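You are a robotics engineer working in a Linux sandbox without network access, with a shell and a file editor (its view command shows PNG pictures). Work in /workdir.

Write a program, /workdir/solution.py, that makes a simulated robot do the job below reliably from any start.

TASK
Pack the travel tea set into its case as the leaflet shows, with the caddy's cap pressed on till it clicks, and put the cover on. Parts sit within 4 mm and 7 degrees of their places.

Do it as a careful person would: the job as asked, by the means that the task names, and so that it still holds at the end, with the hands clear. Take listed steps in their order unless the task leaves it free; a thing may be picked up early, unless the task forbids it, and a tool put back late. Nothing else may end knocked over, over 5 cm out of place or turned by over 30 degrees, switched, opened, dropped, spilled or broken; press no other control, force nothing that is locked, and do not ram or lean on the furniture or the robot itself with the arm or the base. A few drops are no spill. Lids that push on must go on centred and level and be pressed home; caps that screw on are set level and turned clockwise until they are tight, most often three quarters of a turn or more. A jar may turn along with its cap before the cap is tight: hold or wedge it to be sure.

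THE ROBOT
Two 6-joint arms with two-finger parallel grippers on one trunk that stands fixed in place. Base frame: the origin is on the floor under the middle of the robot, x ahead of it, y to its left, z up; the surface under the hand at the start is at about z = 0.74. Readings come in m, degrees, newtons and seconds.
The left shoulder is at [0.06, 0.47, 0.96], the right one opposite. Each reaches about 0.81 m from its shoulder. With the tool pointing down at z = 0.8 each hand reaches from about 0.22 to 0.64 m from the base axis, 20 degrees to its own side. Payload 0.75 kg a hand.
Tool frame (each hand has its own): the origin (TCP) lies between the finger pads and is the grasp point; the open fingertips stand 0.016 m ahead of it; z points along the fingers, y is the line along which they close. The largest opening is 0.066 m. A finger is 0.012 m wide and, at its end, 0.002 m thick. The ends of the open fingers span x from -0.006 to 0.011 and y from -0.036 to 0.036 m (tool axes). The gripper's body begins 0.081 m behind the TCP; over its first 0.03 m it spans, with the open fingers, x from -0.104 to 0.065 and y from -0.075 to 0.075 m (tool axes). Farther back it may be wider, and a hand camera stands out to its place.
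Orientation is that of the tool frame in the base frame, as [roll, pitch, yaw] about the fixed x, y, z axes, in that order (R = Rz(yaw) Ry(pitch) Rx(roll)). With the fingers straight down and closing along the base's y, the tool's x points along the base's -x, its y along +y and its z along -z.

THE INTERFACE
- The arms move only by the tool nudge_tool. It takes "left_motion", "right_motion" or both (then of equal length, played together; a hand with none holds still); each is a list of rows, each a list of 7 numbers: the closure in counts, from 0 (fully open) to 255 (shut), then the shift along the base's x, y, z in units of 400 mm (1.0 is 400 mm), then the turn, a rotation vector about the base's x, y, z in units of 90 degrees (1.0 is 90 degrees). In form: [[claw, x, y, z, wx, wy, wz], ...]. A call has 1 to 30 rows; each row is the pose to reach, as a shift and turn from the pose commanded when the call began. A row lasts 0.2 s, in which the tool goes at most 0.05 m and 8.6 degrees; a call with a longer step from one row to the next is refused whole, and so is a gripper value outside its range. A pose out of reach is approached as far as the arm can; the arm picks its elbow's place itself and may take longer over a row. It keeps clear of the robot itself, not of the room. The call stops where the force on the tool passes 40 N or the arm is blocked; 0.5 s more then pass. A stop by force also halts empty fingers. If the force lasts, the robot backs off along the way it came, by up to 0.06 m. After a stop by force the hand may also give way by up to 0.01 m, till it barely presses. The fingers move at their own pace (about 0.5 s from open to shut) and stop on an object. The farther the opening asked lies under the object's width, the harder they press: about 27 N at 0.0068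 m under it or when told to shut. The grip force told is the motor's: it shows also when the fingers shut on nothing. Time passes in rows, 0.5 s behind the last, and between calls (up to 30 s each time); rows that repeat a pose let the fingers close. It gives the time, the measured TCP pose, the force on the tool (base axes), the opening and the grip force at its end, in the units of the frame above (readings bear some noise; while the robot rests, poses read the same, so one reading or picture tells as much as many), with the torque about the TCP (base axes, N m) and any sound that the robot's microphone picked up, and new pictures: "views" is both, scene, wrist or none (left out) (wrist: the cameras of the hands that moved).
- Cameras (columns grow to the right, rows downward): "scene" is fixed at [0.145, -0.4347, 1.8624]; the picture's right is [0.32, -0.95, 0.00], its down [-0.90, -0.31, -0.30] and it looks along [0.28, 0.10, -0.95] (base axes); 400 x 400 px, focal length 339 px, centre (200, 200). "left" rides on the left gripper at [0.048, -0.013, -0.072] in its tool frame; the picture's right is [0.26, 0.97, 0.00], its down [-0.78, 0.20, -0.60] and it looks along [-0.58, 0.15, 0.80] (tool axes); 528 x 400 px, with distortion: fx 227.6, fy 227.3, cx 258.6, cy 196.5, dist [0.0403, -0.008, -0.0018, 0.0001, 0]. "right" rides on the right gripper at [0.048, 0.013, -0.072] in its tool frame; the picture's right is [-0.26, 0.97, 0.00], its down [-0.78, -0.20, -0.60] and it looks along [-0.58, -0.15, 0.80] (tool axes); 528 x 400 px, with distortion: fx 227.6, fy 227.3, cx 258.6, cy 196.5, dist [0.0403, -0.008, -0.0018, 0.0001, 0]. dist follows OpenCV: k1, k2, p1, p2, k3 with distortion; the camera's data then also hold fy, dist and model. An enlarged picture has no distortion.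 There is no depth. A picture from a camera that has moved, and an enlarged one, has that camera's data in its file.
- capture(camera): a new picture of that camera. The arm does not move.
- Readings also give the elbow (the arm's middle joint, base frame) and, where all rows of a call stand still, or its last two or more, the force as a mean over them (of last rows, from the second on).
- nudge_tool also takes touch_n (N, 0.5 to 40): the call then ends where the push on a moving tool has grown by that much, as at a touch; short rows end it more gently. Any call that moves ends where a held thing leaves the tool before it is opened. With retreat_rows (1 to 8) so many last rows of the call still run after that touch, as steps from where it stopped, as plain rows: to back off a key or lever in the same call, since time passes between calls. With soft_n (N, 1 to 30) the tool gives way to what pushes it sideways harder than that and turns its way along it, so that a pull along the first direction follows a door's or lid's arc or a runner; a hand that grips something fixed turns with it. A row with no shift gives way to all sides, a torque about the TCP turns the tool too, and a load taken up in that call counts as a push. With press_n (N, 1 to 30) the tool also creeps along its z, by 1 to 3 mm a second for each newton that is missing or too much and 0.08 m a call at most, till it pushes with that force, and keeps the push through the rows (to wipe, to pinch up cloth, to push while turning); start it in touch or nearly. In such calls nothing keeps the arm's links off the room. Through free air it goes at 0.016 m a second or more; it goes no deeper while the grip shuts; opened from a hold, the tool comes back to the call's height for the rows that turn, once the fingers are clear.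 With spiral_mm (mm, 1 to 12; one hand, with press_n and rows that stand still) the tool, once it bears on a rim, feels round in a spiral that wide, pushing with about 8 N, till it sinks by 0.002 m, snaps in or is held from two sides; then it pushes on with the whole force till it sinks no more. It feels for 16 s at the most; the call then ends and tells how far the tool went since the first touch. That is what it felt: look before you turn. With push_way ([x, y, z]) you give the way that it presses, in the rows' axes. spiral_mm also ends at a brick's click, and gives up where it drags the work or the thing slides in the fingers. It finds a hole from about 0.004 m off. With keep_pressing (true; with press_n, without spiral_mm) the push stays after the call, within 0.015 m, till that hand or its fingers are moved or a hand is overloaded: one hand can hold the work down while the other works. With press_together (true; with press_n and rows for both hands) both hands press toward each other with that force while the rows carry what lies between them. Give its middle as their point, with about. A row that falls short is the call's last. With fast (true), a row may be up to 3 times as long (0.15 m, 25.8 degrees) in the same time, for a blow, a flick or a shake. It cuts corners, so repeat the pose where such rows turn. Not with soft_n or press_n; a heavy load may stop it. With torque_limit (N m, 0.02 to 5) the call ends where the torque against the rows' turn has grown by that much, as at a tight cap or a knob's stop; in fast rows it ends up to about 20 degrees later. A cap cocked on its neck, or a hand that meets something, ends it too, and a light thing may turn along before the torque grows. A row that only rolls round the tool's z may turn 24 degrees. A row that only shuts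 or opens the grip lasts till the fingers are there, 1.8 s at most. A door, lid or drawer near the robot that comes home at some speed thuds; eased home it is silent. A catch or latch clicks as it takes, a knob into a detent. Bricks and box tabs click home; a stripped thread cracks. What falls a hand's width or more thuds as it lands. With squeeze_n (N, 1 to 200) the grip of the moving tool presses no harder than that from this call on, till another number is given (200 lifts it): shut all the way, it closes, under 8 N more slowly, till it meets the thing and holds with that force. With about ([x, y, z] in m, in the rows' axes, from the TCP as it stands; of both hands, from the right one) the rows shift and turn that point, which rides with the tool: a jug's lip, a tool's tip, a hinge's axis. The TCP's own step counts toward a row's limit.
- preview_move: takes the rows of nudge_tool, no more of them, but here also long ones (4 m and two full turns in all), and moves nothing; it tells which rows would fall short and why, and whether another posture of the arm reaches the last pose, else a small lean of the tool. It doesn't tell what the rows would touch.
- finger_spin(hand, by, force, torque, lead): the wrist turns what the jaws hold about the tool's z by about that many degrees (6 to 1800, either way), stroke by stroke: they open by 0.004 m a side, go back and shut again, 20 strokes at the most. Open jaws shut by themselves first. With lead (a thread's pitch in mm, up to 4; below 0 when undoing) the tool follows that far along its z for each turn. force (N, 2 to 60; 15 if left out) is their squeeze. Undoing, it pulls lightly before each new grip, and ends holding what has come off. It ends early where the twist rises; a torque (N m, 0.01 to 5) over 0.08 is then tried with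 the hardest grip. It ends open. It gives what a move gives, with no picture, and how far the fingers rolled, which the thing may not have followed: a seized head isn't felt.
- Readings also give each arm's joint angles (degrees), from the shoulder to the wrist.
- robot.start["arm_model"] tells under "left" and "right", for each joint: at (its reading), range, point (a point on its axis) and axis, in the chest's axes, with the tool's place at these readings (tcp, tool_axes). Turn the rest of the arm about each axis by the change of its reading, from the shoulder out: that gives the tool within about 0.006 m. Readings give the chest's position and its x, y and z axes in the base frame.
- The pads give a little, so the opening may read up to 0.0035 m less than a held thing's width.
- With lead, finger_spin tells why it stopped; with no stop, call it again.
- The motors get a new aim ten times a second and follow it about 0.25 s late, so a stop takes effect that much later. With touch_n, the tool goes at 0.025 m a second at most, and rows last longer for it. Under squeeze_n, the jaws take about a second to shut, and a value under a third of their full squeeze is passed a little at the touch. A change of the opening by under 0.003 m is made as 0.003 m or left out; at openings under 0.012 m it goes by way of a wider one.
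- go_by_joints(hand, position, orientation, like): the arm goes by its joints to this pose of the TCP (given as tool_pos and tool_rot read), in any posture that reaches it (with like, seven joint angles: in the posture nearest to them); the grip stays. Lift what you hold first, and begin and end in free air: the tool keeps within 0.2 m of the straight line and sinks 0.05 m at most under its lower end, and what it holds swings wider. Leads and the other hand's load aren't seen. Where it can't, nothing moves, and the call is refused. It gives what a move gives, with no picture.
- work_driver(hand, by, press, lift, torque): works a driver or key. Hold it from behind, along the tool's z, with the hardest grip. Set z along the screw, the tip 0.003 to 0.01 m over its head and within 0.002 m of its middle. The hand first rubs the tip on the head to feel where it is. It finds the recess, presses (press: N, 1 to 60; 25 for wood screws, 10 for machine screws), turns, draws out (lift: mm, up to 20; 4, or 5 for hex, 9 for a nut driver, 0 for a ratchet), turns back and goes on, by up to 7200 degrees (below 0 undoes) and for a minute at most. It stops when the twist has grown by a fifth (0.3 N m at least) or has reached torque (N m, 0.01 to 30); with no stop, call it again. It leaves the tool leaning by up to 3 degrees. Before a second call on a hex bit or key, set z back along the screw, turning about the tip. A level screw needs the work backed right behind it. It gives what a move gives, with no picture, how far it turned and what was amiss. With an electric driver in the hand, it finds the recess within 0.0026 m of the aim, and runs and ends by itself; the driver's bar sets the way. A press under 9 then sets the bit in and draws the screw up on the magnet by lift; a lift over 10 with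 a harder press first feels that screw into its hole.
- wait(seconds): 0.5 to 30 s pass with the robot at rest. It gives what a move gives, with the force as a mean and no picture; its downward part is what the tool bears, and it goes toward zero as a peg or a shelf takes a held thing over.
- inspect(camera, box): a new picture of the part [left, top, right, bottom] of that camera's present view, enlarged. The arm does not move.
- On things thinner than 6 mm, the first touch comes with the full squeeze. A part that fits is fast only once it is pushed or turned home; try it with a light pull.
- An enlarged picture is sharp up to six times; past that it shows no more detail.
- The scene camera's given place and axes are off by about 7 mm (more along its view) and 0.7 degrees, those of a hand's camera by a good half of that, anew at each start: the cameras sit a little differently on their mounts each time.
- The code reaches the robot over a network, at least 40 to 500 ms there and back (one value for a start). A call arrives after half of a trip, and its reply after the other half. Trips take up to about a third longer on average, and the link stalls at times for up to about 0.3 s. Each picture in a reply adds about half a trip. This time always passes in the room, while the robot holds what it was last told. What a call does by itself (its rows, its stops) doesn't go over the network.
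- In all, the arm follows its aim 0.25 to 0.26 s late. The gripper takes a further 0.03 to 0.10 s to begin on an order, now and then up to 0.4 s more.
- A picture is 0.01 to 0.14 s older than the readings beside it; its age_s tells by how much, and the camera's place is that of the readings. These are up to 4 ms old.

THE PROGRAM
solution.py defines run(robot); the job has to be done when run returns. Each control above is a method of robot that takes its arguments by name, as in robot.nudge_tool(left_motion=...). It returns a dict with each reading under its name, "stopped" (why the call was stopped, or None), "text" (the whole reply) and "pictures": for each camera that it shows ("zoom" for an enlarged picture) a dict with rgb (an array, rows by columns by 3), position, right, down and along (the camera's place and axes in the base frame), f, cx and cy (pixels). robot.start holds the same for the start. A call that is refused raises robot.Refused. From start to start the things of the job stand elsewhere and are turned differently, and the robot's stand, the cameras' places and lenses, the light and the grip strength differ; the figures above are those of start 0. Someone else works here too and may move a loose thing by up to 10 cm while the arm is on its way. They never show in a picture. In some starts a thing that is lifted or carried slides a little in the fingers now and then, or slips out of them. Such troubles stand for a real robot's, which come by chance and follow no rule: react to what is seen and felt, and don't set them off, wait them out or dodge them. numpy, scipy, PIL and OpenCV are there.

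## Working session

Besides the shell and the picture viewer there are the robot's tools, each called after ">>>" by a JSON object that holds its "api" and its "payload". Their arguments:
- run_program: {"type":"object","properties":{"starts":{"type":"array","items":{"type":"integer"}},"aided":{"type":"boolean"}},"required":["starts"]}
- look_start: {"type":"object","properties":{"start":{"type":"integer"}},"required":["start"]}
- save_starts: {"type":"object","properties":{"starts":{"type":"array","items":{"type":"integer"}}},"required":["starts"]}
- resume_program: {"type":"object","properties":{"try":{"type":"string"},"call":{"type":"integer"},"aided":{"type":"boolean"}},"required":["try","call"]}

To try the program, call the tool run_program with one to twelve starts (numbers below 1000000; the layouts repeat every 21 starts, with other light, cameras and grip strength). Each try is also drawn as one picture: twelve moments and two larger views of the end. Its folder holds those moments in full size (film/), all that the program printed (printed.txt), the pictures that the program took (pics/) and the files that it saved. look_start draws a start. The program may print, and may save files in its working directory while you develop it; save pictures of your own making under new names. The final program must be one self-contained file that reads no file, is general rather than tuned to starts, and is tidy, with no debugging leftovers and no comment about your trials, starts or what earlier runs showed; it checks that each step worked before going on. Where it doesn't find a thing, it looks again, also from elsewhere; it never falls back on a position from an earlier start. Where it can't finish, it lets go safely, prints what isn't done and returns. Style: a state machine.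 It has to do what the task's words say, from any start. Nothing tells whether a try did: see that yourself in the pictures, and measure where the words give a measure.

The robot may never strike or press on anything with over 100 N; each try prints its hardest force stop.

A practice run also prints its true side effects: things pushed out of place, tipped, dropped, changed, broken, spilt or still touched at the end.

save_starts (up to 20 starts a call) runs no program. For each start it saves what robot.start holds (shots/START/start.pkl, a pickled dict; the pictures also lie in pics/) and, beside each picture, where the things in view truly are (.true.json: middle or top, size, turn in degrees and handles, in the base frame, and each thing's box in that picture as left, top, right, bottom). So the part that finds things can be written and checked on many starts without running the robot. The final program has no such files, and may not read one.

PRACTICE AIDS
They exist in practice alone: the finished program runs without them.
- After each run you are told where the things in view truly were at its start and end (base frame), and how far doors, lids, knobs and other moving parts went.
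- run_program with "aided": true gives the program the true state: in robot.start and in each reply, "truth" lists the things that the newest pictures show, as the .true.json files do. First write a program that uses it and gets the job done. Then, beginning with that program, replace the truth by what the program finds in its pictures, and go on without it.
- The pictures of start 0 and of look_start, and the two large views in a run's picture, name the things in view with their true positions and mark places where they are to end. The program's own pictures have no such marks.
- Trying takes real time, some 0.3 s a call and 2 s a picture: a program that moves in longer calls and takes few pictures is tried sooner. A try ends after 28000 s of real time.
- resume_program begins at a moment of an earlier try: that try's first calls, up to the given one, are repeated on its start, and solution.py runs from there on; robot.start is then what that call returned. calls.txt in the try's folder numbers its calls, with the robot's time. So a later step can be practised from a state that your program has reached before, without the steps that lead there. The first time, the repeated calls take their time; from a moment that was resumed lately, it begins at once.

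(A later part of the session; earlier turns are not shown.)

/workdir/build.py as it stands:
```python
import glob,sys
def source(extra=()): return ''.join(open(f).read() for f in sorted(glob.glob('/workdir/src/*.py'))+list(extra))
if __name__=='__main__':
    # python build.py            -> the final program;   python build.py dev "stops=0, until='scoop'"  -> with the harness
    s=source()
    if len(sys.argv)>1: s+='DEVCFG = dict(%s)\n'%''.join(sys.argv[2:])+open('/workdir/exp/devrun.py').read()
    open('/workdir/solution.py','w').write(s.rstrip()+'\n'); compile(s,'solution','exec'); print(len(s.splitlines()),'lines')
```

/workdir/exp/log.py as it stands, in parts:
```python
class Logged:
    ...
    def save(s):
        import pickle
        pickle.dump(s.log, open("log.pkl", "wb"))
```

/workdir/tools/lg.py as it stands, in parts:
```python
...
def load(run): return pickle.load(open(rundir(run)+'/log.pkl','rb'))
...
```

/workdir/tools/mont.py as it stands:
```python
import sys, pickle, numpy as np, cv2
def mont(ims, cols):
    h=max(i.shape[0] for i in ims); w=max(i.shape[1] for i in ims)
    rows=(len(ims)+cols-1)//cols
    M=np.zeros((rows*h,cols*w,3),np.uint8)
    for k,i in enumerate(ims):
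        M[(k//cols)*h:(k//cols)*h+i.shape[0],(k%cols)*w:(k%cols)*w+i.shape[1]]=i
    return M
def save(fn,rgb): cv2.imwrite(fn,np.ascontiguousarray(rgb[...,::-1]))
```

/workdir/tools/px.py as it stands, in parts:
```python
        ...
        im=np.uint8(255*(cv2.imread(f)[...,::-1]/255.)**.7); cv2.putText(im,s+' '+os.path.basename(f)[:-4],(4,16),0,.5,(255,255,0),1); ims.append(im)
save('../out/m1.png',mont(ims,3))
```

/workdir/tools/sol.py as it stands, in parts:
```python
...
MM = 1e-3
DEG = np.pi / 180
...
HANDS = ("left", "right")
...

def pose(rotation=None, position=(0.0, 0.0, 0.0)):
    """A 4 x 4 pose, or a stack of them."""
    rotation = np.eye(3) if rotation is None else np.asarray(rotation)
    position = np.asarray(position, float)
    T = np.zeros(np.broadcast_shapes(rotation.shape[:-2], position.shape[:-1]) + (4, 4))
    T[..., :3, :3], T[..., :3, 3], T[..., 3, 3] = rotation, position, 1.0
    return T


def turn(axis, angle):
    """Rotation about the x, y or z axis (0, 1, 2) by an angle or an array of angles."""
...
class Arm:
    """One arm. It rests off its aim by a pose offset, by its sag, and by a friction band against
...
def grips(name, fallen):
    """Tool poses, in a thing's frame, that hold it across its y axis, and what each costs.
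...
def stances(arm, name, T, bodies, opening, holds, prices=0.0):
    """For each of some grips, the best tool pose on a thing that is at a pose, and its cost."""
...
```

View /workdir/out/m1.png

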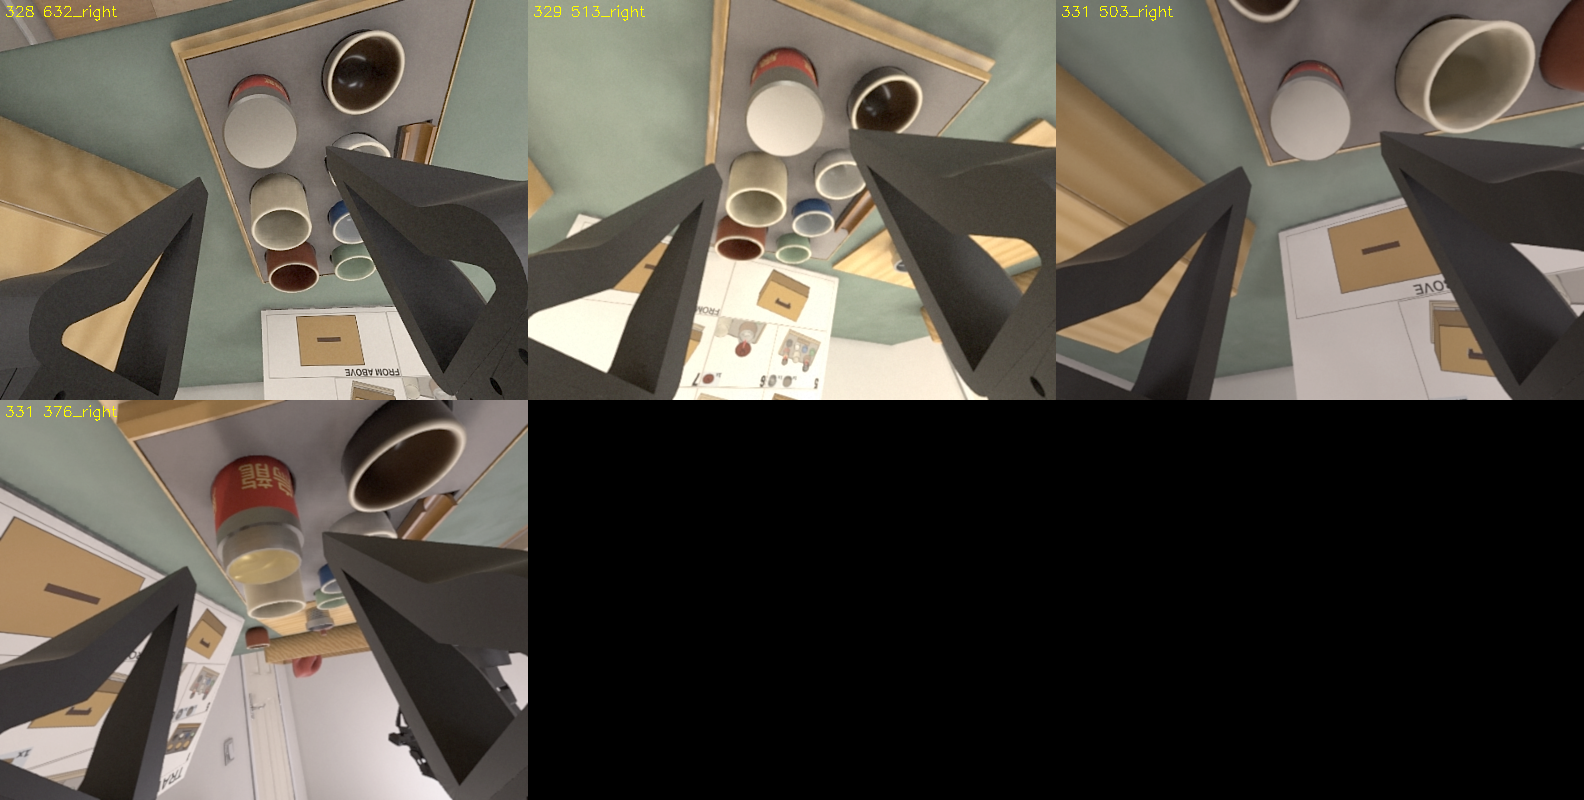

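```bash
cd /workdir/tools; cat > z1.py <<'EOF'
from dev import *
import json
ims=[]
for f in ['438','440','448','451','453','460']:
    im=cv2.imread(f'../runs/033_start325/pics/{f}_left.png')[...,::-1].copy(); cv2.putText(im,f,(4,16),0,.5,(255,255,0),1); ims.append(im)
fs=sorted(glob.glob('../runs/033_start325/pics/*t.png'),key=lambda f:int(os.path.basename(f).split('_')[0]))
print([os.path.basename(f) for f in fs[-50:]])
ims=[]
P=np.array([.721,.073,.767])
for f in fs[-60:]:
    j=json.load(open(f[:-4]+'.json')); c=np.array([j['right'],j['down'],j['along']])@(P-j['position']); uv=c[:2]/c[2]*j['f']+[j['cx'],j['cy']]
    if 0<c[2]<.3 and abs(uv[0]-264)<200 and 25<uv[1]<300:
        im=cv2.imread(f)[...,::-1].copy(); cv2.putText(im,os.path.basename(f),(4,16),0,.5,(255,255,0),1); ims.append(im)
save('../out/m1.png',mont(ims[-6:],3))
st=pickle.load(open(sorted(glob.glob('../shots/*/start.pkl'))[0],'rb'))
class R: start=st
arms=[Arm(R,h) for h in HANDS]
H,p=grips('pitcher',True)
for r in (.64,.66,.68,.70,.72,.74,.75,.76,.77):
    row=''
    for rel in range(0,181,15):
        az=np.arctan2(.073-.47,.721-.06); c=np.array([.06,.47,0])+r*np.array([np.cos(az),np.sin(az),0])+[0,0,.767]
        Rm=turn(2,az+rel*DEG)@turn(1,88*DEG); T=pose(Rm,c-.03*Rm[:,2])
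        cost,_=stances(arms[0],'pitcher',T,[],66*MM,H,p); row+=' %5.1f'%cost.min()
    print(r,row)
EOF
python z1.py
```

```text
['287_right.png', '289_right.png', '291_right.png', '295_right.png', '299_right.png', '307_left.png', '309_left.png', '317_left.png', '321_left.png', '323_left.png', '329_left.png', '338_right.png', '340_right.png', '345_right.png', '348_right.png', '350_right.png', '353_right.png', '360_right.png', '364_right.png', '371_left.png', '373_left.png', '381_left.png', '383_left.png', '385_left.png', '388_left.png', '391_left.png', '394_left.png', '396_left.png', '398_left.png', '400_left.png', '402_left.png', '404_left.png', '406_left.png', '408_left.png', '410_left.png', '412_left.png', '417_right.png', '419_right.png', '421_right.png', '423_right.png', '425_right.png', '427_right.png', '429_right.png', '431_right.png', '438_left.png', '440_left.png', '448_left.png', '451_left.png', '453_left.png', '460_left.png']
0.64    0.5   0.5   0.5   0.6   0.9   1.7   2.2   1.5   1.1   0.5   0.4   0.2   0.2
0.66    0.5   0.5   0.7   1.0   1.6   2.7   3.1   2.4   1.8   1.3   1.2   1.4   6.3
0.68    1.7   1.4   1.5   1.9   2.6   4.0   4.4   3.8   3.0   2.4   2.9   4.1   6.5
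0.7    1.7   1.6   1.8   2.8   4.2   6.1   6.3   5.7   5.2   3.0   3.1   3.6   7.4
0.72    1.6   1.7   2.5   4.1   7.1   inf   inf  14.6   7.3   4.7   3.0   3.0   5.3
0.74    8.5   4.6   5.2   8.1   inf   inf   inf   inf  10.9   7.0   4.1   2.6   3.3
0.75    6.7   5.2   8.7   inf   inf   inf   inf   inf  16.0   8.9   6.5   3.6   2.9
0.76    inf   inf   inf   inf   inf   inf   inf   inf   inf  14.2   9.2   8.8   9.1
0.77    inf   inf   inf   inf   inf   inf   inf   inf   inf   inf  17.9   inf   inf
```

View /workdir/out/m1.png

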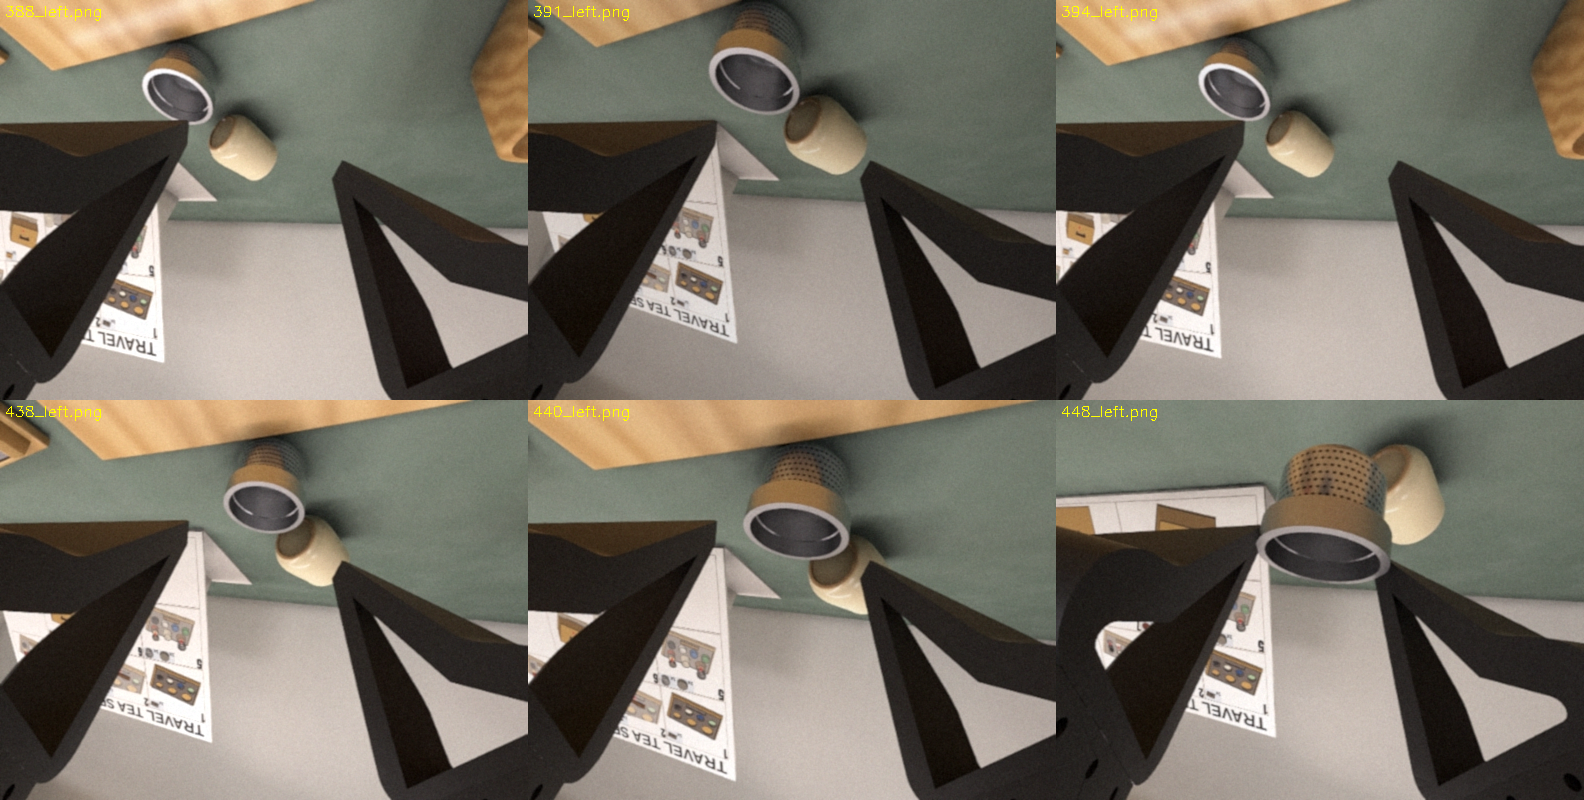

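```bash
cd /workdir/tools; cat > z2.py <<'EOF'
import cv2,numpy as np
for k,ss in enumerate(([324,326,327,328],[329,330,331,332])):
    ims=[]
    for s in ss:
        im=cv2.imread(f'../runs/033_start{s}/film.png')[600:1000,0:640].copy()
        im=cv2.resize(im[:, 60:620],None,fx=1.6,fy=1.6,interpolation=cv2.INTER_CUBIC); cv2.putText(im,str(s),(4,24),0,.8,(0,255,255),2); ims.append(im)
    cv2.imwrite(f'../out/end{k}.png',np.vstack([np.hstack(ims[:2]),np.hstack(ims[2:])]))
EOF
python z2.py; for s in 324 326 327 328 329 330 331 332; do echo $s $(tail -1 ../runs/033_start$s/printed.txt); done
```

```text
324 The set is packed and covered.
326 The set is packed and covered.
327 The set is packed and covered.
328 The set is packed and covered.
329 The set is packed and covered.
330 The set is packed and covered.
331 The set is packed and covered.
332 The set is packed and covered.
```

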